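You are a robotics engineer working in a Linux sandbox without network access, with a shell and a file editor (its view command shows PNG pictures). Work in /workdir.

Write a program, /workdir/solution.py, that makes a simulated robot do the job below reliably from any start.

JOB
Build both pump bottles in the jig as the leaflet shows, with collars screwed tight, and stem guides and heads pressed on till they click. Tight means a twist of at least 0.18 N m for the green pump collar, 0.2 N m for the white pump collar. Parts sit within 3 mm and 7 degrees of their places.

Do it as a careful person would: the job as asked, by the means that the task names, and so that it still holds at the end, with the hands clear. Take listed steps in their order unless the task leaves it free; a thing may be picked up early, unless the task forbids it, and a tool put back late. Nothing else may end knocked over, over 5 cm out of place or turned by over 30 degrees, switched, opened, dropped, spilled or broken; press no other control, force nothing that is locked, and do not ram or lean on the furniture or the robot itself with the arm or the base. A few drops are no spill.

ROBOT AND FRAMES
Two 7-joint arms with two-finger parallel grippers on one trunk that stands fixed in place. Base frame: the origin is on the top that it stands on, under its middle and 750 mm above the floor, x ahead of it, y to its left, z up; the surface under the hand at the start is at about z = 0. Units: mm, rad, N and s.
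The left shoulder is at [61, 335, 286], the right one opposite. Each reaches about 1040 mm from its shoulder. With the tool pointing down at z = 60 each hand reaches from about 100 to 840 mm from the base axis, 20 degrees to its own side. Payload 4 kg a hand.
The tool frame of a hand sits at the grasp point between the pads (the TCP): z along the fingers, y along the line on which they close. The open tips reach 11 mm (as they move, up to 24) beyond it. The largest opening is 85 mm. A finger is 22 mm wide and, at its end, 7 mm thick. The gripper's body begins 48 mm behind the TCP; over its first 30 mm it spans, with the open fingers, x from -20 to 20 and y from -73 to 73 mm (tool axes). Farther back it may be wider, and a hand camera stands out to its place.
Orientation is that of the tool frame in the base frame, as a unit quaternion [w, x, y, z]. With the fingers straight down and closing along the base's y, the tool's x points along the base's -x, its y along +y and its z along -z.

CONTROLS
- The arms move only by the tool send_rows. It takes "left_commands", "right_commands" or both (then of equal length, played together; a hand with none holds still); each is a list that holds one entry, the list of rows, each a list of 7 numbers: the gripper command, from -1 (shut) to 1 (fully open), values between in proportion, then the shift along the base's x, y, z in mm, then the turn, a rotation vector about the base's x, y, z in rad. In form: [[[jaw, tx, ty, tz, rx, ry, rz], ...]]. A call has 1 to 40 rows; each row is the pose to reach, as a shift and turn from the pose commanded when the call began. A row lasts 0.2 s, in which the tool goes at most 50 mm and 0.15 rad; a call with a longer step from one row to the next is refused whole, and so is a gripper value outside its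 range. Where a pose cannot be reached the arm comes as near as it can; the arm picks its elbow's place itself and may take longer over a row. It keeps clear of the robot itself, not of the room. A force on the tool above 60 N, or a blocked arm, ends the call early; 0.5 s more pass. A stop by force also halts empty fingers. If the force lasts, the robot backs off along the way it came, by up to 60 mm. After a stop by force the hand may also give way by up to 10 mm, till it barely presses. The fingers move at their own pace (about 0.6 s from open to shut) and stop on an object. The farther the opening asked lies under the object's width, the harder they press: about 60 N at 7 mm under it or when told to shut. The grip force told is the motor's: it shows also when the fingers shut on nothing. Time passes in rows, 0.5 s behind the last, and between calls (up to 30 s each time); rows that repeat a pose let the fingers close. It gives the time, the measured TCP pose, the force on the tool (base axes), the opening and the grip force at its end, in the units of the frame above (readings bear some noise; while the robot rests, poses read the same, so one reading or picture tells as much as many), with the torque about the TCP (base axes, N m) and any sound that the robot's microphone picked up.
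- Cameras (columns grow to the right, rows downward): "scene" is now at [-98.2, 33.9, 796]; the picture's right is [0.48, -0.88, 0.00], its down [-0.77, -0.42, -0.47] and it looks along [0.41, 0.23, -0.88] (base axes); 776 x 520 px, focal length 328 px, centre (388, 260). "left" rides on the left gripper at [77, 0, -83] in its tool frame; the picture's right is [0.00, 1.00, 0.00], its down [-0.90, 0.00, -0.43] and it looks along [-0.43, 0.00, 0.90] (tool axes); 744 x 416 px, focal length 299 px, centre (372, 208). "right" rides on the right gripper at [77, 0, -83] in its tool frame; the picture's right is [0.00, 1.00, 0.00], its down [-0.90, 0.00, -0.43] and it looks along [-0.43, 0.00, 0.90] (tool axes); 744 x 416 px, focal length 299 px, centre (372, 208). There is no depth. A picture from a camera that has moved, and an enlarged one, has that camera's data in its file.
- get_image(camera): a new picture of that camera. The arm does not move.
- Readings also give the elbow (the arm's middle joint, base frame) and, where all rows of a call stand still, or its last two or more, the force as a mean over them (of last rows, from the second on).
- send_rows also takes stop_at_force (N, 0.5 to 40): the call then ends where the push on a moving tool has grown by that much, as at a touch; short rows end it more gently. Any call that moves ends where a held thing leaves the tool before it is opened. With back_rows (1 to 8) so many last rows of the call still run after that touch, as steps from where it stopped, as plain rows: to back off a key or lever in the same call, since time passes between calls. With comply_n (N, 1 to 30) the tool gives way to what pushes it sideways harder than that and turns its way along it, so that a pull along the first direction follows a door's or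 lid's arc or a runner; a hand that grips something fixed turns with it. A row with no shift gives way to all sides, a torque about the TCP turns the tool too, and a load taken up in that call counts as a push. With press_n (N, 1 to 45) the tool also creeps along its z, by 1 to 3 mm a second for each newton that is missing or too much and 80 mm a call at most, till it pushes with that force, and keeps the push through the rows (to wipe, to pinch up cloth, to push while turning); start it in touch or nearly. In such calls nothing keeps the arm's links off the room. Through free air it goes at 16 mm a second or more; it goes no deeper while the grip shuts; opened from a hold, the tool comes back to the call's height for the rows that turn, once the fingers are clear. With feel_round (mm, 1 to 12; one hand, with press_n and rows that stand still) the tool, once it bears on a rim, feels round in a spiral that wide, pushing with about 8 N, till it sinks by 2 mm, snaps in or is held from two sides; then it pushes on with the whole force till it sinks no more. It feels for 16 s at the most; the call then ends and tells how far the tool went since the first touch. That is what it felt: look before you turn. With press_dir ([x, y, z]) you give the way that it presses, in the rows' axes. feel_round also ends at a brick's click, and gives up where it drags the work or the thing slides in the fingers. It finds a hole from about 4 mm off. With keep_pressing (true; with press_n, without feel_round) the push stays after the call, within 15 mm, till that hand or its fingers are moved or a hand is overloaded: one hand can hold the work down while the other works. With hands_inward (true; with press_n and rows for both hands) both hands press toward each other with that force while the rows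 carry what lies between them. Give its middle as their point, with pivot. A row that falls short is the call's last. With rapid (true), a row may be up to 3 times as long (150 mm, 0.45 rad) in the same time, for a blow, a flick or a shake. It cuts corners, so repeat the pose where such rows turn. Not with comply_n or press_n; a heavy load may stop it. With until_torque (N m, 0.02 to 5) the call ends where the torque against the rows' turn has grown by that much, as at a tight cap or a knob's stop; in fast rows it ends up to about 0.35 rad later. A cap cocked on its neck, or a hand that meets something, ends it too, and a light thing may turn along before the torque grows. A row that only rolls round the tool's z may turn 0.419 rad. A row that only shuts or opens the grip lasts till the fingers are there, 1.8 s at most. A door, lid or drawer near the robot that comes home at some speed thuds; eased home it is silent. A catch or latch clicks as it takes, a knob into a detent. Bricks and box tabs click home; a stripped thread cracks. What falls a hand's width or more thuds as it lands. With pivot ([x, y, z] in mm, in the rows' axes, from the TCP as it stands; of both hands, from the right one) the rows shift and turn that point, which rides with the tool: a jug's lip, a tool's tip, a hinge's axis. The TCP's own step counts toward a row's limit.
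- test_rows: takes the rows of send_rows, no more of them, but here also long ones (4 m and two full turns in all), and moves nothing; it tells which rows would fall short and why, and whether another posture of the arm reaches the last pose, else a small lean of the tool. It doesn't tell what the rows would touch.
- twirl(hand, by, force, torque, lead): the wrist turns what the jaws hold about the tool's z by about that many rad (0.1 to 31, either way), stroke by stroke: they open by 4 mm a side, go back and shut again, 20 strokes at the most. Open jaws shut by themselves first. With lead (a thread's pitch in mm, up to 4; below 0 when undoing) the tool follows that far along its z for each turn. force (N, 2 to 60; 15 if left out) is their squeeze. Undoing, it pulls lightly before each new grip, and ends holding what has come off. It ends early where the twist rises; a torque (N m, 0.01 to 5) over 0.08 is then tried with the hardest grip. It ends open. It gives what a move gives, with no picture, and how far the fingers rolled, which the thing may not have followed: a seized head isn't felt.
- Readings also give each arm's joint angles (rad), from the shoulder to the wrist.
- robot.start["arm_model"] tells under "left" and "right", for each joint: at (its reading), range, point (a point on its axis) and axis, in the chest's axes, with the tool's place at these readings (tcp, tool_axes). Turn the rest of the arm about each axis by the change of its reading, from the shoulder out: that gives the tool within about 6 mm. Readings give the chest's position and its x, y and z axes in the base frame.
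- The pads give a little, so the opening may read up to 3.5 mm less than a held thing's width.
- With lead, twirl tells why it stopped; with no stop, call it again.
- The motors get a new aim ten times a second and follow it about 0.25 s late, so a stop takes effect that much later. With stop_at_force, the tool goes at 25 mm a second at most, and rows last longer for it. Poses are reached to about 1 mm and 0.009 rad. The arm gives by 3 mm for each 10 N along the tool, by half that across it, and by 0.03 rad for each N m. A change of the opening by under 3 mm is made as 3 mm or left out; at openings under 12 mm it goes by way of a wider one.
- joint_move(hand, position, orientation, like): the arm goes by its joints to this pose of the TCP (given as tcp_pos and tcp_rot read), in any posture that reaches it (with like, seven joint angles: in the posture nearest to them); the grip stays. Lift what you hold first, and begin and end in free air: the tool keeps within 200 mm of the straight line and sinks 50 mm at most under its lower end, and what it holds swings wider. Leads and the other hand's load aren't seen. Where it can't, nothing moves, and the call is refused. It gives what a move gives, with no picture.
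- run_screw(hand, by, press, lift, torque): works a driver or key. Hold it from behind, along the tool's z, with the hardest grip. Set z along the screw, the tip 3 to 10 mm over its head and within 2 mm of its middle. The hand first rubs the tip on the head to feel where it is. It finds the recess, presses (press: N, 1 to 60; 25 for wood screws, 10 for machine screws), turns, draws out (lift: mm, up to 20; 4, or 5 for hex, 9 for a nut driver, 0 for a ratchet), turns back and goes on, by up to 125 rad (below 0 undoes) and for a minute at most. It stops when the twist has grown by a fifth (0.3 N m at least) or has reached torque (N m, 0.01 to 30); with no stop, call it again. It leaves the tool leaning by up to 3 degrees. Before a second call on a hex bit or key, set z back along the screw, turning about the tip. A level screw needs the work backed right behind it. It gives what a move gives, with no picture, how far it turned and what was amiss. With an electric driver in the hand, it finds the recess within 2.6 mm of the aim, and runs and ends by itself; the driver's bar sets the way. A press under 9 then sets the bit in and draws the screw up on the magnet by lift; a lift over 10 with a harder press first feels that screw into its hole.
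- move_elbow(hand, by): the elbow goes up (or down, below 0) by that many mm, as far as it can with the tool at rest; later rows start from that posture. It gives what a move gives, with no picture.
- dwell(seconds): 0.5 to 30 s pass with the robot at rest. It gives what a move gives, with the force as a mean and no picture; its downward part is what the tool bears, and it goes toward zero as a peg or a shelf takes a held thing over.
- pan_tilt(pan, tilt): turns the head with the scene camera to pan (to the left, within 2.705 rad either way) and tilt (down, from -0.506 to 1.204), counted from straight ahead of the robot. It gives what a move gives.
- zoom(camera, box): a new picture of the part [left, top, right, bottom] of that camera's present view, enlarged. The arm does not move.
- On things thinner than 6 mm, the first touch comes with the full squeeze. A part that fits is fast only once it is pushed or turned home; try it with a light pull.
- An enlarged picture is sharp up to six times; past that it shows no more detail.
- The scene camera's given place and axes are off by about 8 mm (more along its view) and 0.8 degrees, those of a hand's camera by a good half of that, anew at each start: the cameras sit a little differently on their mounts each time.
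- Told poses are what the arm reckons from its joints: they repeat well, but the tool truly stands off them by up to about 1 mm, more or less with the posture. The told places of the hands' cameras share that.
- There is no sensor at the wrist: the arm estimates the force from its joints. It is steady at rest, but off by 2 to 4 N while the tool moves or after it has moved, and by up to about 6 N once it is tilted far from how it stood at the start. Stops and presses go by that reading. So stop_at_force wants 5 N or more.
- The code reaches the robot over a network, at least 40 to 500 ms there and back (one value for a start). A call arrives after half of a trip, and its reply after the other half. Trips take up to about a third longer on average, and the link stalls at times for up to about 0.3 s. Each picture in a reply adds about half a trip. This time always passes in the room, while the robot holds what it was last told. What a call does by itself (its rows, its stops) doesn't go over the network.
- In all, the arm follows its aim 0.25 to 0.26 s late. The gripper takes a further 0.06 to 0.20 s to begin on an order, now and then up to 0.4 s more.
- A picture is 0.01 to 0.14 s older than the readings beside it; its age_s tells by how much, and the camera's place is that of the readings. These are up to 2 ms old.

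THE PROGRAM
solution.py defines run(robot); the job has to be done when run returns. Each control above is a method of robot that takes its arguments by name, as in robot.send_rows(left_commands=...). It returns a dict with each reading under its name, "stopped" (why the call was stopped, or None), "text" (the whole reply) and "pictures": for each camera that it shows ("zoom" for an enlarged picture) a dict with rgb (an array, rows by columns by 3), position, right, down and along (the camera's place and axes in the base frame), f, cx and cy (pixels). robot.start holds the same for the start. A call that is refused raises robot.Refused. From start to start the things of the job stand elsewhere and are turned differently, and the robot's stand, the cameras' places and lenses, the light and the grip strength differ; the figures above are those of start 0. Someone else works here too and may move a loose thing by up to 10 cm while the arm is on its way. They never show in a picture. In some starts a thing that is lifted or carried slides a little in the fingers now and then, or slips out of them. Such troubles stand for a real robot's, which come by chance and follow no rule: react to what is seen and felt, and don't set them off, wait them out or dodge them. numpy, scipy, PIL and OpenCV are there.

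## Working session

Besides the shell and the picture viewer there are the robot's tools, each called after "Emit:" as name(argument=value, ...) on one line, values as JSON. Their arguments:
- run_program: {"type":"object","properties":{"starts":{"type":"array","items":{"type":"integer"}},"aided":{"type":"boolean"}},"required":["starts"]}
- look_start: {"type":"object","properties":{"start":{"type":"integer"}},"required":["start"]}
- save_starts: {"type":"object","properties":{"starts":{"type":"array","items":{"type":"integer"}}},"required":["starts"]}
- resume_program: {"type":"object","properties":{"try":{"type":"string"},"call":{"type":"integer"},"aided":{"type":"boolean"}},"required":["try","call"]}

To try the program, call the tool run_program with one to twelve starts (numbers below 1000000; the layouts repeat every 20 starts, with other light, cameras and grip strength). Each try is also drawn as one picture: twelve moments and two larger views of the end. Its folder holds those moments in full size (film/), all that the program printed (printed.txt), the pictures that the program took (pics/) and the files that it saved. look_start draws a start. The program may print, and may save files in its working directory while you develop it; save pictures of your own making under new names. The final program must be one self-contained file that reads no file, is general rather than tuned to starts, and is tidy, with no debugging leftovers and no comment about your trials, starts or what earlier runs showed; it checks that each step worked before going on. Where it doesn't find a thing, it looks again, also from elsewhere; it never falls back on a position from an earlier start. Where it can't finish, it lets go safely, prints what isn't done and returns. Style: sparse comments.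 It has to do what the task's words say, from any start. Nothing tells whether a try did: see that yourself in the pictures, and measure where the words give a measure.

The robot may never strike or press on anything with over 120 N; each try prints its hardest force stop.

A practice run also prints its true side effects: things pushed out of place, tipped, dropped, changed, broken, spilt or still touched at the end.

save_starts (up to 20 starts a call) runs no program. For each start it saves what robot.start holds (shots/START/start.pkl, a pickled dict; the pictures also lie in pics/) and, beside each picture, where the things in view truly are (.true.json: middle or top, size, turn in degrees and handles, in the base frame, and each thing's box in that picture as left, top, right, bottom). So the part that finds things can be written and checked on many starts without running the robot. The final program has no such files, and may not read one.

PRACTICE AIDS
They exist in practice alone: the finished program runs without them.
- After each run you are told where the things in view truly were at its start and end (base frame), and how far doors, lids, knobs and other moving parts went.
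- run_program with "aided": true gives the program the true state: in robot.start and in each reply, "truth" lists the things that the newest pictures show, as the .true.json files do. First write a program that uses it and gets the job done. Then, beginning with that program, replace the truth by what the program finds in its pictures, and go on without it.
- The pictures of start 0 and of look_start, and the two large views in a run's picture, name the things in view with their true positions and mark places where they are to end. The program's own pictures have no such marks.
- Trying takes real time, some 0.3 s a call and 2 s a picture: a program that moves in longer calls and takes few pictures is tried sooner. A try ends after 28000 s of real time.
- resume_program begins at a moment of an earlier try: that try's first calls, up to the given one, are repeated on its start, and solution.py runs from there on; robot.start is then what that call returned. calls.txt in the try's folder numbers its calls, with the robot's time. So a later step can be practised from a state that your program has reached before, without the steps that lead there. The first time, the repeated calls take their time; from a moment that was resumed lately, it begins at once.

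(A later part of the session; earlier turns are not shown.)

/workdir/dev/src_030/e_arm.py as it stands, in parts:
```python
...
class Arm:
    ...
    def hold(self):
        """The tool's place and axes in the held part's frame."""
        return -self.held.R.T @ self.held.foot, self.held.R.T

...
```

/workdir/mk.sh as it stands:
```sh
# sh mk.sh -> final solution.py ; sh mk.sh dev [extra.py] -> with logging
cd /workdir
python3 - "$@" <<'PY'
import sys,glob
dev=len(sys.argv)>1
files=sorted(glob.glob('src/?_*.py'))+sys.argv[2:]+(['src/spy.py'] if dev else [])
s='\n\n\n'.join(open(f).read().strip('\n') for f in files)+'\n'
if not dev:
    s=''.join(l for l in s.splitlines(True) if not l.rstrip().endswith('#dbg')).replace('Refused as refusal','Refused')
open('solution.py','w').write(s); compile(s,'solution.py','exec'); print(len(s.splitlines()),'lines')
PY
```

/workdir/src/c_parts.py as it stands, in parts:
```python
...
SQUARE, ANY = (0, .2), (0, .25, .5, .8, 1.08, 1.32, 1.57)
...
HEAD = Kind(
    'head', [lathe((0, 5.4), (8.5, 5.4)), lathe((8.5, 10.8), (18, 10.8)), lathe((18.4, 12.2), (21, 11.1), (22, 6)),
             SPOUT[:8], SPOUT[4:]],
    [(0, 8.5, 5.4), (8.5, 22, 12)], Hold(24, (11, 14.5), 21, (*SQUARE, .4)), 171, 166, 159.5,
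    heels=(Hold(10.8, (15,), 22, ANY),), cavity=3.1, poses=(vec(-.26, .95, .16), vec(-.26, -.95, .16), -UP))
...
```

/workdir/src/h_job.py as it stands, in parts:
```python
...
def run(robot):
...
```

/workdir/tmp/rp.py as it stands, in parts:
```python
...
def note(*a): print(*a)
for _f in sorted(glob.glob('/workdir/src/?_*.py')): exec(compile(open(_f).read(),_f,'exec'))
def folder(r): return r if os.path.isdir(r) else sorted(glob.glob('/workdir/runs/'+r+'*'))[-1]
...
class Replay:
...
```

```bash
cd /workdir; sed -i "s#glob.glob('/workdir/src/?_\*.py')#glob.glob(os.environ.get('SRC','/workdir/src')+'/?_*.py')#" tmp/rp.py; cat > tmp/same.py <<'EOF'
from tmp.rp import *
import tmp.rp as m
m.note=lambda *a:None
HEAD.hold.slants=SQUARE
def flat(k):
    out=[]
    for a in sorted(k):
        if not isinstance(k[a],str): out+=list(np.ravel(np.array(k[a],float)))
    return np.array(out)
class Chk(Replay):
    def __getattr__(s,name):
        g=Replay.__getattr__(s,name)
        def h(**k):
            s.calls.append((name,flat(k))); return g(**k)
        return h
for r in sys.argv[2:]:
    R=Chk(r); R.calls=[]; t=time.time()
    try: run(R)
    except End as e: print('END',str(e)[:80])
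    print(r,len(R.log),len(R.all),round(time.time()-t),flush=True)
    pickle.dump(R.calls,open(f'tmp/calls_{sys.argv[1]}_{r}.pkl','wb'))
EOF
export OMP_NUM_THREADS=1 OPENBLAS_NUM_THREADS=1
(SRC=/workdir/dev/src_038a python3 -m tmp.same a 036_start500 036_start508 036_start510 036_start502 > tmp/s1.txt 2>&1 &  python3 -m tmp.same b 036_start500 036_start508 036_start510 036_start502 > tmp/s2.txt 2>&1; wait); cat tmp/s1.txt tmp/s2.txt
python3 - <<'EOF'
import pickle,numpy as np
for r in '036_start500 036_start508 036_start510 036_start502'.split():
    a,b=(pickle.load(open(f'tmp/calls_{k}_{r}.pkl','rb')) for k in 'ab')
    print(r,len(a),len(b),max(abs(x[1]-y[1]).max(initial=0) if x[1].shape==y[1].shape else 999 for x,y in zip(a,b)))
EOF
```

```text
Still running in the background as job /tmp/bash_jobs.1000/b5ab0d0a03c7 (pid 16765).
```

```bash
cat /tmp/bash_jobs.1000/b5ab0d0a03c7/stdout /tmp/bash_jobs.1000/b5ab0d0a03c7/stderr; cd /workdir; grep -n "felt\|wobbled\|TROUBLE\|sight" runs/036_start501/out.txt | sed -n 1,70p
```

```text
the right hand did not get through (it fell short)
END 173 dwell {'seconds': 0.5}
036_start500 173 707 144
the spring is not between the fingers
the piston is not where it was
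the green collar is not between the fingers
Both pumps are built.
036_start508 672 672 331
the blue bottle is not between the fingers
the left arm was stopped on its way (stopped (left hand): the held thing left the tool; the commanded pose is now the measured one)
the spring is not where it was
END 342 joint_move {'hand': 'right', 'position': [435.2660428934512, -330.0, 763.805
036_start510 342 710 268
Both pumps are built.
036_start502 590 590 226
the right hand did not get through (it fell short)
END 173 dwell {'seconds': 0.5}
036_start500 173 707 143
the spring is not between the fingers
the piston is not where it was
the green collar is not between the fingers
Both pumps are built.
036_start508 672 672 331
the blue bottle is not between the fingers
the left arm was stopped on its way (stopped (left hand): the held thing left the tool; the commanded pose is now the measured one)
the spring is not where it was
END 342 joint_move {'hand': 'right', 'position': [435.2660428934512, -330.0, 763.805
036_start510 342 710 260
Both pumps are built.
036_start502 590 590 218
036_start500 173 173 0.0
036_start508 671 671 0.0
036_start510 342 342 0.0
036_start502 589 589 0.0
33:[51 181s]    sight [ 0.1 -0.3  0. ] 1.0 [278.08 296.12] [125]
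34:[54 190s]    felt [0. 0.] [-0.59 -0.27] 8.2 [-0.1 -1.3  2. ]
39:[72 222s]    sight [-0.1 -0.2  0. ] 1.0 [277.77 202.22] [125]
40:[75 232s]    felt [0. 0.] [-0.14  0.21] 7.8 [-1.1 -0.1  1.1]
45:[93 259s]    sight [-0.2  0.5  0. ] 0.81 [277.88 296.62] [80]
46:[96 271s]    felt [0. 0.] [ 0.77 -0.03] 16.4 [-0.2  1.1  7.3]
51:[115 299s]    sight [-0.3 -0.3  0. ] 0.86 [277.47 201.92] [80]
52:[118 309s]    felt [0. 0.] [-0.15 -0.35] 34.4 [ 0.6 -0.5 -0.8]
53:[119 312s]    wobbled [ 0.47  0.3  19.51] [ 0.1 -2.6  2.3]
58:[139 345s]    sight [ 0.  -0.2  0. ] 0.87 [278.   296.12] [82]
59:[142 350s]    felt [0. 0.] [-0.13  0.09] 142.1 [1.9 1.1 2.1]
64:[160 380s]    sight [-0.6 -0.1  0. ] 0.9 [277.05 202.  ] [81]
65:[163 384s]    felt [0. 0.] [-0.26  0.05] 142.8 [ 0.5  0.3 -0.5]
69:[180 428s]    sight [ 0.1 -0.3  0. ] 0.85 [278.1  295.82] [78]
70:[183 434s]    felt [0. 0.] [-0.05  0.69] 139.3 [0.3 0.6 1.5]
71:[185 437s]    felt [ 0.02 -0.59] [0.09 0.11] 139.5 [-0.2  0.6  1.3]
72:[187 442s]    felt [-0.25 -1.22] [-0.21 -1.09] 126.0 [-0.1  0.8 -0.1]
76:[204 480s]    sight [0.5 1.9 0. ] 0.79 [277.55 203.9 ] [46]
77:[207 487s]    felt [0. 0.] [-0.34 -0.26] 127.4 [1.6 0.6 0.6]
82:[225 541s]    sight [-0.2  0.5  0. ] 0.87 [277.9  296.32] [76]
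83:[228 551s]    felt [0. 0.] [0.05 0.41] 113.3 [ 0.8 -0.1  3.2]
88:[246 589s]    sight [-0.4 -0.6  0. ] 0.89 [277.15 203.3 ] [75]
89:[249 599s]    felt [0. 0.] [-0.31 -0.17] 112.9 [-0.3  0.3  2.8]
99:[285 664s]    sight [-0.2 -0.3  0. ] 0.81 [277.7  296.02] [108]
100:[288 671s]    felt [0. 0.] [0.13 0.51] 129.3 [-0.9  0.7  1. ]
101:[289 674s]    wobbled [ -0.1    1.14 129.25] [ 0.4 -0.2  4.5]
102:[292 678s]    felt [-0.31 -0.5 ] [-0.16 -0.61] 129.4 [-0.1  0.5  0.2]
103:[293 681s]    wobbled [ -0.01  -0.7  129.25] [-1.2  0.4  5.6]
104:[296 686s]    felt [ 0.66 -0.13] [ 0.52 -1.39] 129.2 [-0.2  0.3  0.5]
105:[297 688s]    wobbled [  1.06  -0.62 129.24] [-0.4  0.4  4.5]
106:[300 693s]    felt [-0.79  0.21] [-1.65  0.25] 129.5 [-0.5 -0.5 -0.2]
107:[301 696s]    wobbled [ -0.79   0.22 129.14] [-0.8 -0.2  5.4]
108:[304 700s]    felt [1.14 0.41] [0.38 0.6 ] 129.2 [-0.8 -0.9  0.6]
109:[305 703s]    wobbled [  0.24   0.97 129.04] [-0.9 -1.2  7. ]
110:[308 707s]    felt [1.5 0.1] [1.12 0.12] 129.2 [-0.6 -0.3  1. ]
111:[309 710s]    wobbled [  2.1   -0.06 129.35] [-1.8  1.2  6.5]
112:[312 714s]    felt [-0.49  0.09] [ 0.79 -0.63] 129.2 [-0.7  0.5  0.4]
113:[313 717s]    wobbled [ -0.14   0.24 129.25] [ 0.2 -1.2  5.3]
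115:[317 721s]    sight [-0.3 -0.9  0. ] 0.8 [277.4  295.12] [109]
116:[320 728s]    felt [0. 0.] [-0.83 -0.64] 130.7 [-0.8  0.   0.1]
117:[321 730s]    wobbled [ -0.87  -0.53 130.6 ] [-0.6  0.   5. ]
118:[324 735s]    felt [0.66 0.32] [0.8 0.3] 130.9 [0.6 0.3 1.3]
119:[325 738s]    wobbled [  0.59   0.38 129.2 ] [-1.4 -1.1  4.8]
120:[328 742s]    felt [0.23 0.22] [ 0.52 -0.36] 129.7 [-0.7 -0.7 -0.1]
121:[329 745s]    wobbled [  0.79   0.57 129.1 ] [-1.8 -0.9  5.9]
122:[332 750s]    felt [-0.15  0.56] [ 0.22 -0.06] 129.3 [-1.7  0.3  0.1]
123:[333 752s]    wobbled [  0.08   0.74 129.3 ] [0.2 0.7 5.6]
124:[336 757s]    felt [-0.49  0.87] [-1.31  0.27] 129.4 [ 0.1  1.1 -0.4]
125:[337 760s]    wobbled [ -1.23   0.2  128.9 ] [-0.1  2.   5.2]
126:[340 764s]    felt [-0.11  1.16] [-0.04  1.41] 129.2 [-0.6  0.1  0. ]
127:[341 766s]    wobbled [  0.01   1.45 128.9 ] [-0.1  0.1  7. ]
128:[344 771s]    felt [-0.39  0.57] [0.31 0.  ] 129.0 [0.1 0.4 0.5]
129:[345 774s]    wobbled [  0.42   1.17 128.61] [-0.1 -0.4  6.4]
130:[348 778s]    felt [1.76 0.6 ] [ 0.92 -0.28] 129.3 [-0.9 -0.1  1.5]
131:[349 781s]    wobbled [  1.15  -0.31 128.81] [-1.4  0.6  5.9]
132:[352 786s]    felt [1.85 1.16] [1.13 0.38] 120.7 [-2.2  0.1  2.1]
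136:[365 824s]    sight [-0.3  0.9  0. ] 0.92 [277.1  296.02] [145]
160:[471 1002s]    sight [ 0.6 -1.1  0. ] 0.79 [277.75 202.2 ] [91]
161:[474 1010s]    felt [0. 0.] [-0.12 -0.41] 125.1 [1.4 1.1 1.5]
162:[475 1013s]    wobbled [  0.22  -0.72 121.02] [2.4 0.8 5.7]
166:[488 1055s]    sight [1.6 0.4 0. ] 0.8 [279.35 202.6 ] [151]
182:[569 1194s]    sight [-0.1  0.4  0. ] 0.87 [277.   296.42] [150]
183:[572 1204s]    felt [0. 0.] [0.6  0.03] 135.2 [1.  1.  8.3]
194:[594 1245s]    sight [-0.3 -0.3  0. ] 0.8 [279.05 202.3 ] [141]
195:[597 1255s]    felt [0. 0.] [ 0.21 -0.42] 135.4 [-0.6 -0.2  2.8]
205:[611 1280s] TROUBLE 
215:[645 1385s]    sight [0.4 0.5 0. ] 0.77 [277.4  296.92] [103]
216:[648 1390s]    felt [0. 0.] [ 0.9  -0.37] 165.3 [-0.7  0.2  5.6]
227:[671 1430s]    sight [-1.2  0.4  0. ] 0.66 [277.85 202.7 ] [102]
228:[674 1435s]    felt [0. 0.] [ 0.02 -0.32] 166.3 [ 1.3 -1.   3.5]
```

```bash
cd /workdir; rm -rf dev/src_038; cp -r src dev/src_038; sh mk.sh dev
```

```text
2478 lines
```

Emit:
run_program(starts=[532,533,534,535,536,537,538,539,540,541,542,543])

```text
start 532: the program ran to its end; ended at 1033 s after 449 calls; force stops 0; side effects: none; picture: runs/038_start532/film.png
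truly, at the start (base frame, mm): empty blue bottle middle [235.0, 394.0, 67.0], turned -26.0 degrees; pump chamber middle [310.0, 471.0, 78.0], turned -5.0 degrees; pump spring middle [249.0, 63.0, 21.0], turned -125.0 degrees; pump piston middle [307.0, 16.0, 33.0], turned -52.0 degrees; empty brown bottle middle [244.0, 492.0, 67.0], turned -51.0 degrees; pump chamber middle [304.0, 401.0, 78.0], turned -5.0 degrees; pump spring middle [268.0, 138.0, 7.0], turned -8.0 degrees; pump piston middle [136.0, 128.0, 27.0], turned -18.0 degrees; green pump collar middle [245.0, -22.0, 9.0], turned 48.0 degrees; green stem guide middle [156.0, -25.0, 6.0], turned -116.0 degrees; green spout head middle [204.0, 47.0, 17.0], turned -71.0 degrees; white pump collar middle [309.0, 62.0, 15.0], turned -170.0 degrees; white stem guide middle [319.0, -28.0, 6.0], turned 25.0 degrees; white spout head middle [323.0, 124.0, 17.0], turned -62.0 degrees; pump leaflet middle [539.0, 121.0, 133.0], turned -76.0 degrees; green pump head middle [671.0, 441.0, 160.0], slid to -0.0 (shut 0.0, open 11.0)
truly, at the end (base frame, mm): empty blue bottle middle [178.0, 298.0, 69.0], turned 2.0 degrees; pump chamber middle [178.0, 203.0, 80.0], turned 26.0 degrees; pump spring middle [249.0, 63.0, 21.0], turned -125.0 degrees; pump piston middle [307.0, 16.0, 33.0], turned -52.0 degrees; empty brown bottle middle [177.0, 203.0, 69.0], turned -141.0 degrees; pump chamber middle [178.0, 298.0, 80.0], turned 24.0 degrees; pump spring middle [267.0, 138.0, 7.0], turned -7.0 degrees; pump piston middle [136.0, 128.0, 27.0], turned -17.0 degrees; green pump collar middle [245.0, -22.0, 9.0], turned 48.0 degrees; green stem guide middle [156.0, -25.0, 6.0], turned -116.0 degrees; green spout head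 middle [384.0, -79.0, 11.0], turned -120.0 degrees; white pump collar middle [309.0, 62.0, 15.0], turned -170.0 degrees; white stem guide middle [319.0, -28.0, 6.0], turned 25.0 degrees; white spout head middle [324.0, 124.0, 17.0], turned -62.0 degrees
truly, parts that move: green pump head slides from 0 (shut) to 11 (open) mm: -0 at the start, -0 to -0 on the way, -0 at the end; black spray button slides from 0 (shut) to 6 (open) mm: -0 at the start, -0 to -0 on the way, -0 at the end; green pump swivel turns from 0 (shut) to 90 (open) degrees: 0 at the start, 0 to 0 on the way, 0 at the end; pink spray button slides from 0 (shut) to 6 (open) mm: -0 at the start, -0 to -0 on the way, -0 at the end
Not done on the brown bottle: ball, spring, piston, collar, guide, head, tightening the collar.
[450 1033s] cpu 262

start 533: the program ran to its end; ended at 1198 s after 576 calls; force stops 0; side effects: none; picture: runs/038_start533/film.png
truly, at the start (base frame, mm): empty blue bottle middle [310.0, 413.0, 67.0], turned -108.0 degrees; pump chamber middle [395.0, 495.0, 78.0], turned 2.0 degrees; valve ball middle [252.0, 85.0, 17.0], turned 0.0 degrees; pump spring middle [316.0, 61.0, 21.0], turned 133.0 degrees; pump piston middle [247.0, 145.0, 22.0], turned 63.0 degrees; empty brown bottle middle [227.0, 495.0, 67.0], turned -98.0 degrees; pump chamber middle [397.0, 425.0, 78.0], turned 2.0 degrees; valve ball middle [252.0, 25.0, 17.0], turned 0.0 degrees; pump spring middle [362.0, 121.0, 21.0], turned 17.0 degrees; pump piston middle [283.0, -12.0, 27.0], turned -108.0 degrees; green pump collar middle [335.0, -18.0, 9.0], turned -26.0 degrees; green stem guide middle [404.0, -22.0, 6.0], turned -162.0 degrees; green spout head middle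 [452.0, 37.0, 23.0], turned -90.0 degrees; white pump collar middle [368.0, 32.0, 15.0], turned 168.0 degrees; white stem guide middle [412.0, 25.0, 12.0], turned 0.0 degrees; white spout head middle [452.0, 97.0, 23.0], turned -90.0 degrees
truly, at the end (base frame, mm): empty blue bottle middle [278.0, 296.0, 69.0], turned -125.0 degrees; pump chamber middle [279.0, 203.0, 79.0], turned -28.0 degrees; pump spring middle [280.0, 202.0, 104.0], turned 130.0 degrees; empty brown bottle middle [279.0, 203.0, 69.0], turned -115.0 degrees; pump chamber middle [278.0, 296.0, 79.0], turned -27.0 degrees; pump spring middle [279.0, 296.0, 104.0], turned 47.0 degrees; green pump collar middle [278.0, 296.0, 124.0], turned 119.0 degrees; green stem guide middle [278.0, 296.0, 140.0], turned 168.0 degrees; green spout head middle [278.0, 308.0, 170.0], turned -89.0 degrees; white pump collar middle [279.0, 203.0, 124.0], turned -5.0 degrees; white stem guide middle [279.0, 203.0, 140.0], turned 44.0 degrees; white spout head middle [279.0, 215.0, 170.0], turned -90.0 degrees
Both pumps are built.
[577 1198s] cpu 237

start 534: the program ran to its end; ended at 1248 s after 573 calls; force stops 0; side effects: none; picture: runs/038_start534/film.png
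truly, at the start (base frame, mm): empty blue bottle middle [415.0, 339.0, 61.0], turned 87.0 degrees; pump chamber middle [423.0, 485.0, 78.0], turned 0.0 degrees; valve ball middle [252.0, 85.0, 17.0], turned 0.0 degrees; pump spring middle [279.0, 4.0, 21.0], turned -102.0 degrees; pump piston middle [248.0, 52.0, 33.0], turned -66.0 degrees; empty brown bottle middle [323.0, 468.0, 67.0], turned 16.0 degrees; pump chamber middle [423.0, 415.0, 78.0], turned 0.0 degrees; valve ball middle [252.0, 25.0, 17.0], turned 0.0 degrees; pump spring middle [292.0, 85.0, 21.0], turned 0.0 degrees; pump piston middle [316.0, 144.0, 21.0], turned -143.0 degrees; green pump collar middle [323.0, 49.0, 15.0], turned -80.0 degrees; green stem guide middle [412.0, 85.0, 12.0], turned 0.0 degrees; green spout head middle [452.0, 37.0, 23.0], turned -90.0 degrees; white pump collar middle [363.0, 105.0, 15.0], turned -59.0 degrees; white stem guide middle [411.0, 128.0, 10.0], turned -86.0 degrees; white spout head middle [394.0, -20.0, 11.0], turned 94.0 degrees
truly, at the end (base frame, mm): empty blue bottle middle [277.0, 297.0, 69.0], turned 86.0 degrees; pump chamber middle [279.0, 203.0, 79.0], turned -15.0 degrees; empty brown bottle middle [279.0, 203.0, 69.0], turned 0.0 degrees; pump chamber middle [277.0, 297.0, 79.0], turned -32.0 degrees; green pump collar middle [277.0, 297.0, 124.0], turned 62.0 degrees; green stem guide middle [277.0, 297.0, 140.0], turned -15.0 degrees; green spout head middle [277.0, 309.0, 170.0], turned -90.0 degrees; white pump collar middle [279.0, 203.0, 124.0], turned 127.0 degrees; white stem guide middle [279.0, 203.0, 140.0], turned -128.0 degrees; white spout head middle [279.0, 215.0, 170.0], turned -90.0 degrees
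Both pumps are built.
[574 1248s] cpu 229

start 535: the program ran to its end; ended at 1308 s after 563 calls; force stops 0; side effects: none; picture: runs/038_start535/film.png
truly, at the start (base frame, mm): empty blue bottle middle [232.0, 415.0, 67.0], turned 94.0 degrees; pump chamber middle [356.0, 480.0, 78.0], turned -9.0 degrees; valve ball middle [252.0, 85.0, 17.0], turned 0.0 degrees; pump spring middle [236.0, 112.0, 21.0], turned 115.0 degrees; pump piston middle [302.0, -27.0, 27.0], turned 10.0 degrees; empty brown bottle middle [251.0, 510.0, 67.0], turned 78.0 degrees; pump chamber middle [345.0, 410.0, 78.0], turned -9.0 degrees; valve ball middle [252.0, 25.0, 17.0], turned 0.0 degrees; pump spring middle [322.0, 7.0, 21.0], turned -160.0 degrees; pump piston middle [375.0, 16.0, 33.0], turned 161.0 degrees; green pump collar middle [447.0, -22.0, 9.0], turned 155.0 degrees; green stem guide middle [412.0, 85.0, 12.0], turned 0.0 degrees; green spout head middle [452.0, 37.0, 23.0], turned -90.0 degrees; white pump collar middle [230.0, -19.0, 9.0], turned 53.0 degrees; white stem guide middle [420.0, 128.0, 10.0], turned -116.0 degrees; white spout head middle [332.0, 114.0, 17.0], turned -112.0 degrees
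truly, at the end (base frame, mm): empty blue bottle middle [277.0, 297.0, 69.0], turned 64.0 degrees; pump chamber middle [278.0, 203.0, 79.0], turned -30.0 degrees; valve ball middle [278.0, 203.0, 89.0], turned 19.0 degrees; pump spring middle [276.0, 298.0, 104.0], turned -152.0 degrees; empty brown bottle middle [278.0, 203.0, 69.0], turned 34.0 degrees; pump chamber middle [277.0, 297.0, 79.0], turned -13.0 degrees; pump spring middle [278.0, 203.0, 104.0], turned -144.0 degrees; pump piston middle [277.0, 297.0, 140.0], turned -104.0 degrees; green pump collar middle [277.0, 297.0, 124.0], turned -70.0 degrees; green stem guide middle [277.0, 297.0, 140.0], turned -13.0 degrees; green spout head middle [277.0, 309.0, 171.0], turned -90.0 degrees; white pump collar middle [278.0, 203.0, 124.0], turned -130.0 degrees; white stem guide middle [278.0, 203.0, 140.0], turned -144.0 degrees; white spout head middle [278.0, 215.0, 170.0], turned -90.0 degrees
Both pumps are built.
[564 1308s] cpu 220

start 536: the program ran to its end; ended at 1468 s after 590 calls; force stops 0; side effects: none; picture: runs/038_start536/film.png
truly, at the start (base frame, mm): empty blue bottle middle [235.0, 436.0, 64.0], turned 132.0 degrees; pump chamber middle [443.0, 481.0, 78.0], turned -5.0 degrees; valve ball middle [252.0, 85.0, 17.0], turned 0.0 degrees; pump spring middle [323.0, -9.0, 15.0], turned -167.0 degrees; pump piston middle [325.0, 55.0, 33.0], turned 71.0 degrees; empty brown bottle middle [377.0, 489.0, 67.0], turned 68.0 degrees; pump chamber middle [436.0, 412.0, 78.0], turned -5.0 degrees; valve ball middle [252.0, 25.0, 17.0], turned 0.0 degrees; pump spring middle [359.0, -15.0, 15.0], turned 4.0 degrees; pump piston middle [445.0, 101.0, 33.0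], turned -169.0 degrees; green pump collar middle [405.0, 52.0, 15.0], turned -96.0 degrees; green stem guide middle [379.0, 128.0, 10.0], turned 88.0 degrees; green spout head middle [452.0, 37.0, 23.0], turned -90.0 degrees; white pump collar middle [308.0, 100.0, 15.0], turned 71.0 degrees; white stem guide middle [272.0, -27.0, 6.0], turned 170.0 degrees; white spout head middle [410.0, -32.0, 11.0], turned 116.0 degrees
truly, at the end (base frame, mm): empty blue bottle middle [279.0, 298.0, 69.0], turned 132.0 degrees; pump chamber middle [279.0, 204.0, 79.0], turned -31.0 degrees; empty brown bottle middle [278.0, 204.0, 69.0], turned 36.0 degrees; pump chamber middle [279.0, 298.0, 79.0], turned -18.0 degrees; pump piston middle [279.0, 298.0, 140.0], turned -166.0 degrees; green pump collar middle [279.0, 298.0, 124.0], turned 23.0 degrees; green stem guide middle [279.0, 298.0, 140.0], turned 110.0 degrees; green spout head middle [279.0, 311.0, 170.0], turned -90.0 degrees; white pump collar middle [278.0, 204.0, 124.0], turned -163.0 degrees; white stem guide middle [279.0, 204.0, 140.0], turned 169.0 degrees; white spout head middle [279.0, 216.0, 170.0], turned -90.0 degrees
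Both pumps are built.
[591 1468s] cpu 232

start 537: the program ran to its end; ended at 1349 s after 584 calls; force stops 0; side effects: none; picture: runs/038_start537/film.png
truly, at the start (base frame, mm): empty blue bottle middle [280.0, 423.0, 67.0], turned -5.0 degrees; pump chamber middle [430.0, 483.0, 78.0], turned -5.0 degrees; valve ball middle [252.0, 85.0, 17.0], turned 0.0 degrees; pump spring middle [290.0, -25.0, 15.0], turned -103.0 degrees; pump piston middle [338.0, 54.0, 33.0], turned -86.0 degrees; empty brown bottle middle [335.0, 492.0, 67.0], turned -5.0 degrees; pump chamber middle [424.0, 413.0, 78.0], turned -5.0 degrees; valve ball middle [252.0, 25.0, 17.0], turned 0.0 degrees; pump spring middle [245.0, 53.0, 21.0], turned 25.0 degrees; pump piston middle [301.0, 37.0, 33.0], turned -54.0 degrees; green pump collar middle [337.0, -25.0, 9.0], turned 174.0 degrees; green stem guide middle [373.0, 57.0, 12.0], turned 169.0 degrees; green spout head middle [452.0, 37.0, 23.0], turned -90.0 degrees; white pump collar middle [334.0, 126.0, 14.0], turned -2.0 degrees; white stem guide middle [391.0, 117.0, 12.0], turned -69.0 degrees; white spout head middle [452.0, 97.0, 23.0], turned -90.0 degrees
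truly, at the end (base frame, mm): empty blue bottle middle [279.0, 298.0, 69.0], turned -39.0 degrees; pump chamber middle [278.0, 203.0, 79.0], turned -19.0 degrees; pump piston middle [279.0, 297.0, 140.0], turned -91.0 degrees; empty brown bottle middle [278.0, 203.0, 69.0], turned -33.0 degrees; pump chamber middle [279.0, 297.0, 79.0], turned -23.0 degrees; pump piston middle [278.0, 204.0, 140.0], turned -45.0 degrees; green pump collar middle [279.0, 298.0, 124.0], turned -69.0 degrees; green stem guide middle [279.0, 297.0, 140.0], turned 169.0 degrees; green spout head middle [279.0, 309.0, 170.0], turned -90.0 degrees; white pump collar middle [278.0, 203.0, 124.0], turned 138.0 degrees; white stem guide middle [278.0, 203.0, 140.0], turned -69.0 degrees; white spout head middle [278.0, 216.0, 170.0], turned -91.0 degrees
Both pumps are built.
[585 1348s] cpu 219

start 538: the program ran to its end; ended at 1211 s after 597 calls; force stops 0; side effects: none; picture: runs/038_start538/film.png
truly, at the start (base frame, mm): empty blue bottle middle [346.0, 406.0, 67.0], turned 176.0 degrees; pump chamber middle [412.0, 475.0, 78.0], turned -7.0 degrees; valve ball middle [245.0, 92.0, 17.0], turned 4.0 degrees; pump spring middle [298.0, 99.0, 21.0], turned -86.0 degrees; pump piston middle [403.0, -23.0, 27.0], turned -126.0 degrees; empty brown bottle middle [305.0, 515.0, 67.0], turned -150.0 degrees; pump chamber middle [404.0, 406.0, 78.0], turned -7.0 degrees; valve ball middle [249.0, 32.0, 17.0], turned 4.0 degrees; pump spring middle [452.0, -27.0, 15.0], turned -158.0 degrees; pump piston middle [302.0, 62.0, 33.0], turned -40.0 degrees; green pump collar middle [345.0, 54.0, 15.0], turned -10.0 degrees; green stem guide middle [289.0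, 2.0, 10.0], turned 28.0 degrees; green spout head middle [448.0, 58.0, 23.0], turned -86.0 degrees; white pump collar middle [337.0, 123.0, 15.0], turned -41.0 degrees; white stem guide middle [392.0, 98.0, 12.0], turned 69.0 degrees; white spout head middle [444.0, 118.0, 23.0], turned -86.0 degrees
truly, at the end (base frame, mm): empty blue bottle middle [278.0, 297.0, 69.0], turned 144.0 degrees; pump chamber middle [279.0, 203.0, 79.0], turned -25.0 degrees; pump spring middle [279.0, 203.0, 104.0], turned -72.0 degrees; pump piston middle [279.0, 203.0, 140.0], turned -71.0 degrees; empty brown bottle middle [279.0, 203.0, 69.0], turned 162.0 degrees; pump chamber middle [278.0, 296.0, 79.0], turned -20.0 degrees; pump spring middle [278.0, 296.0, 104.0], turned -57.0 degrees; pump piston middle [278.0, 296.0, 140.0], turned 30.0 degrees; green pump collar middle [278.0, 297.0, 124.0], turned 173.0 degrees; green stem guide middle [278.0, 296.0, 140.0], turned 39.0 degrees; green spout head middle [278.0, 309.0, 170.0], turned -90.0 degrees; white pump collar middle [279.0, 203.0, 124.0], turned 88.0 degrees; white stem guide middle [279.0, 203.0, 140.0], turned 69.0 degrees; white spout head middle [278.0, 215.0, 170.0], turned -89.0 degrees
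Both pumps are built.
[598 1211s] cpu 227

start 539: the program ran to its end; ended at 1131 s after 552 calls; force stops 0; side effects: none; picture: runs/038_start539/film.png
truly, at the start (base frame, mm): empty blue bottle middle [238.0, 424.0, 67.0], turned -7.0 degrees; pump chamber middle [390.0, 478.0, 78.0], turned -7.0 degrees; valve ball middle [252.0, 85.0, 17.0], turned 0.0 degrees; pump spring middle [325.0, -14.0, 15.0], turned 59.0 degrees; pump piston middle [337.0, 127.0, 27.0], turned 39.0 degrees; empty brown bottle middle [234.0, 508.0, 67.0], turned -25.0 degrees; pump chamber middle [382.0, 408.0, 78.0], turned -7.0 degrees; valve ball middle [252.0, 25.0, 17.0], turned 0.0 degrees; pump spring middle [279.0, 69.0, 21.0], turned -128.0 degrees; pump piston middle [322.0, 58.0, 33.0], turned 148.0 degrees; green pump collar middle [372.0, 25.0, 15.0], turned 0.0 degrees; green stem guide middle [412.0, 85.0, 12.0], turned 0.0 degrees; green spout head middle [452.0, 37.0, 23.0], turned -90.0 degrees; white pump collar middle [372.0, 85.0, 15.0], turned 0.0 degrees; white stem guide middle [448.0, -23.0, 6.0], turned 114.0 degrees; white spout head middle [452.0, 97.0, 23.0], turned -90.0 degrees
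truly, at the end (base frame, mm): empty blue bottle middle [279.0, 298.0, 69.0], turned -38.0 degrees; pump chamber middle [279.0, 203.0, 79.0], turned -23.0 degrees; pump piston middle [278.0, 203.0, 140.0], turned 62.0 degrees; empty brown bottle middle [279.0, 203.0, 69.0], turned -70.0 degrees; pump chamber middle [279.0, 298.0, 79.0], turned -19.0 degrees; green pump collar middle [279.0, 298.0, 124.0], turned 160.0 degrees; green stem guide middle [279.0, 298.0, 140.0], turned 105.0 degrees; green spout head middle [279.0, 310.0, 170.0], turned -90.0 degrees; white pump collar middle [279.0, 203.0, 124.0], turned 154.0 degrees; white stem guide middle [279.0, 203.0, 140.0], turned 145.0 degrees; white spout head middle [278.0, 215.0, 170.0], turned -90.0 degrees
Both pumps are built.
[553 1131s] cpu 223

start 540: the program ran to its end; ended at 1422 s after 643 calls; force stops 0; side effects: none; picture: runs/038_start540/film.png
truly, at the start (base frame, mm): empty blue bottle middle [312.0, 334.0, 61.0], turned 77.0 degrees; pump chamber middle [323.0, 485.0, 78.0], turned 0.0 degrees; pump spring middle [273.0, 36.0, 21.0], turned 19.0 degrees; pump piston middle [216.0, 50.0, 33.0], turned 152.0 degrees; pump chamber middle [323.0, 415.0, 78.0], turned 0.0 degrees; pump spring middle [226.0, -14.0, 15.0], turned -84.0 degrees; pump piston middle [131.0, 119.0, 33.0], turned -24.0 degrees; green pump collar middle [312.0, -25.0, 9.0], turned 109.0 degrees; green stem guide middle [306.0, 98.0, 12.0], turned 3.0 degrees; green spout head middle [348.0, 52.0, 23.0], turned -87.0 degrees; white pump collar middle [266.0, 96.0, 15.0], turned 3.0 degrees; white stem guide middle [215.0, 110.0, 12.0], turned 175.0 degrees; white spout head middle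 [345.0, 112.0, 23.0], turned -87.0 degrees; pump leaflet middle [504.0, 186.0, 133.0], turned -87.0 degrees; pump parts board middle [247.0, 70.0, 10.0], turned -87.0 degrees; chamber board middle [248.0, 450.0, 64.0], turned -90.0 degrees
truly, at the end (base frame, mm): empty blue bottle middle [177.0, 297.0, 69.0], turned 107.0 degrees; pump chamber middle [178.0, 204.0, 79.0], turned 50.0 degrees; pump spring middle [177.0, 205.0, 104.0], turned 67.0 degrees; empty brown bottle middle [177.0, 204.0, 69.0], turned 146.0 degrees; pump chamber middle [177.0, 298.0, 79.0], turned 10.0 degrees; green pump collar middle [177.0, 298.0, 124.0], turned 172.0 degrees; green stem guide middle [177.0, 298.0, 140.0], turned -27.0 degrees; green spout head middle [177.0, 310.0, 170.0], turned -90.0 degrees; white pump collar middle [177.0, 204.0, 124.0], turned 159.0 degrees; white stem guide middle [178.0, 204.0, 140.0], turned 174.0 degrees; white spout head middle [178.0, 217.0, 170.0], turned -90.0 degrees
truly, parts that move: black spray button slides from 0 (shut) to 6 (open) mm: -0 at the start, -0 to -0 on the way, -0 at the end; green pump head slides from 0 (shut) to 11 (open) mm: -0 at the start, -0 to -0 on the way, -0 at the end
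Both pumps are built.
[644 1422s] cpu 247

start 541: the program ran to its end; ended at 1350 s after 618 calls; force stops 0; side effects: none; picture: runs/038_start541/film.png
truly, at the start (base frame, mm): empty blue bottle middle [323.0, 394.0, 67.0], turned -155.0 degrees; pump chamber middle [438.0, 467.0, 78.0], turned -3.0 degrees; pump spring middle [280.0, 28.0, 21.0], turned -1.0 degrees; pump piston middle [363.0, 4.0, 33.0], turned 42.0 degrees; empty brown bottle middle [354.0, 500.0, 67.0], turned 81.0 degrees; pump chamber middle [435.0, 397.0, 78.0], turned -3.0 degrees; pump spring middle [320.0, -15.0, 7.0], turned 179.0 degrees; pump piston middle [346.0, 48.0, 33.0], turned -108.0 degrees; green pump collar middle [260.0, -10.0, 13.0], turned -82.0 degrees; green stem guide middle [255.0, 122.0, 12.0], turned 11.0 degrees; green spout head middle [433.0, -32.0, 11.0], turned 42.0 degrees; white pump collar middle [360.0, 87.0, 15.0], turned -1.0 degrees; white stem guide middle [400.0, 27.0, 12.0], turned -1.0 degrees; white spout head middle [429.0, 115.0, 17.0], turned -167.0 degrees; pump parts board middle [340.0, 62.0, 10.0], turned -91.0 degrees; dust cap middle [395.0, -248.0, 112.0], turned 40.0 degrees
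truly, at the end (base frame, mm): empty blue bottle middle [279.0, 297.0, 69.0], turned -168.0 degrees; pump chamber middle [279.0, 202.0, 79.0], turned -22.0 degrees; empty brown bottle middle [278.0, 203.0, 69.0], turned 33.0 degrees; pump chamber middle [280.0, 297.0, 79.0], turned -33.0 degrees; pump piston middle [280.0, 297.0, 140.0], turned -120.0 degrees; green pump collar middle [279.0, 297.0, 124.0], turned 138.0 degrees; green stem guide middle [280.0, 297.0, 140.0], turned 87.0 degrees; green spout head middle [280.0, 309.0, 170.0], turned -90.0 degrees; white pump collar middle [278.0, 203.0, 124.0], turned 178.0 degrees; white stem guide middle [279.0, 202.0, 140.0], turned -30.0 degrees; white spout head middle [279.0, 214.0, 170.0], turned -90.0 degrees
truly, parts that move: black spray button slides from 0 (shut) to 6 (open) mm: -0 at the start, -0 to -0 on the way, -0 at the end
Both pumps are built.
[619 1350s] cpu 225

start 542: the program ran to its end; ended at 1345 s after 572 calls; force stops 0; side effects: none; picture: runs/038_start542/film.png
truly, at the start (base frame, mm): empty blue bottle middle [233.0, 429.0, 67.0], turned -110.0 degrees; pump chamber middle [427.0, 471.0, 78.0], turned -11.0 degrees; valve ball middle [252.0, 85.0, 17.0], turned 0.0 degrees; pump spring middle [240.0, 145.0, 7.0], turned 0.0 degrees; pump piston middle [451.0, -24.0, 27.0], turned -95.0 degrees; empty brown bottle middle [376.0, 510.0, 67.0], turned 167.0 degrees; pump chamber middle [414.0, 403.0, 78.0], turned -11.0 degrees; valve ball middle [252.0, 25.0, 17.0], turned 0.0 degrees; pump spring middle [234.0, -15.0, 15.0], turned -153.0 degrees; pump piston middle [332.0, 25.0, 35.0], turned 0.0 degrees; green pump collar middle [372.0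, 25.0, 15.0], turned 0.0 degrees; green stem guide middle [421.0, 39.0, 12.0], turned -15.0 degrees; green spout head middle [365.0, -25.0, 11.0], turned 157.0 degrees; white pump collar middle [370.0, 129.0, 14.0], turned -23.0 degrees; white stem guide middle [304.0, 96.0, 12.0], turned 142.0 degrees; white spout head middle [452.0, 97.0, 23.0], turned -90.0 degrees
truly, at the end (base frame, mm): empty blue bottle middle [278.0, 297.0, 69.0], turned -142.0 degrees; pump chamber middle [278.0, 204.0, 79.0], turned -39.0 degrees; pump piston middle [279.0, 204.0, 140.0], turned -109.0 degrees; empty brown bottle middle [279.0, 204.0, 69.0], turned 123.0 degrees; pump chamber middle [278.0, 298.0, 79.0], turned -29.0 degrees; pump piston middle [278.0, 298.0, 140.0], turned 11.0 degrees; green pump collar middle [278.0, 297.0, 124.0], turned 103.0 degrees; green stem guide middle [278.0, 298.0, 140.0], turned -45.0 degrees; green spout head middle [278.0, 310.0, 170.0], turned -90.0 degrees; white pump collar middle [279.0, 204.0, 124.0], turned 71.0 degrees; white stem guide middle [278.0, 204.0, 140.0], turned 157.0 degrees; white spout head middle [279.0, 216.0, 170.0], turned -90.0 degrees
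Both pumps are built.
[573 1345s] cpu 213

start 543: the program ran to its end; ended at 1466 s after 616 calls; force stops 0; side effects: none; picture: runs/038_start543/film.png
truly, at the start (base frame, mm): empty blue bottle middle [405.0, 377.0, 61.0], turned -163.0 degrees; pump chamber middle [373.0, 535.0, 78.0], turned 0.0 degrees; pump spring middle [236.0, 187.0, 7.0], turned 0.0 degrees; pump piston middle [360.0, 101.0, 33.0], turned 83.0 degrees; empty brown bottle middle [257.0, 508.0, 67.0], turned 17.0 degrees; pump chamber middle [373.0, 465.0, 78.0], turned 0.0 degrees; pump spring middle [261.0, 113.0, 21.0], turned 76.0 degrees; pump piston middle [189.0, 39.0, 27.0], turned 24.0 degrees; green pump collar middle [322.0, 75.0, 15.0], turned 0.0 degrees; green stem guide middle [362.0, 135.0, 12.0], turned 0.0 degrees; green spout head middle [238.0, 14.0, 11.0], turned 95.0 degrees; white pump collar middle [322.0, 135.0, 15.0], turned 0.0 degrees; white stem guide middle [326.0, 33.0, 6.0], turned -82.0 degrees; white spout head middle [404.0, 168.0, 11.0], turned 89.0 degrees; dust cap middle [345.0, -198.0, 112.0], turned 40.0 degrees; black spray button middle [345.0, -198.0, 113.0], slid to -0.0 (shut 0.0, open 6.0)
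truly, at the end (base frame, mm): empty blue bottle middle [228.0, 347.0, 69.0], turned -136.0 degrees; pump chamber middle [228.0, 254.0, 79.0], turned 0.0 degrees; pump piston middle [227.0, 348.0, 140.0], turned 24.0 degrees; empty brown bottle middle [228.0, 254.0, 69.0], turned -27.0 degrees; pump chamber middle [228.0, 348.0, 79.0], turned 1.0 degrees; green pump collar middle [228.0, 347.0, 124.0], turned 129.0 degrees; green stem guide middle [228.0, 348.0, 140.0], turned 15.0 degrees; green spout head middle [227.0, 360.0, 170.0], turned -91.0 degrees; white pump collar middle [228.0, 254.0, 124.0], turned 134.0 degrees; white stem guide middle [228.0, 254.0, 140.0], turned -83.0 degrees; white spout head middle [228.0, 266.0, 170.0], turned -90.0 degrees
truly, parts that move: black spray button slides from 0 (shut) to 6 (open) mm: -0 at the start, -0 to -0 on the way, -0 at the end; green pump head slides from 0 (shut) to 11 (open) mm: -0 at the start, -0 to -0 on the way, -0 at the end
Both pumps are built.
[617 1466s] cpu 222
```

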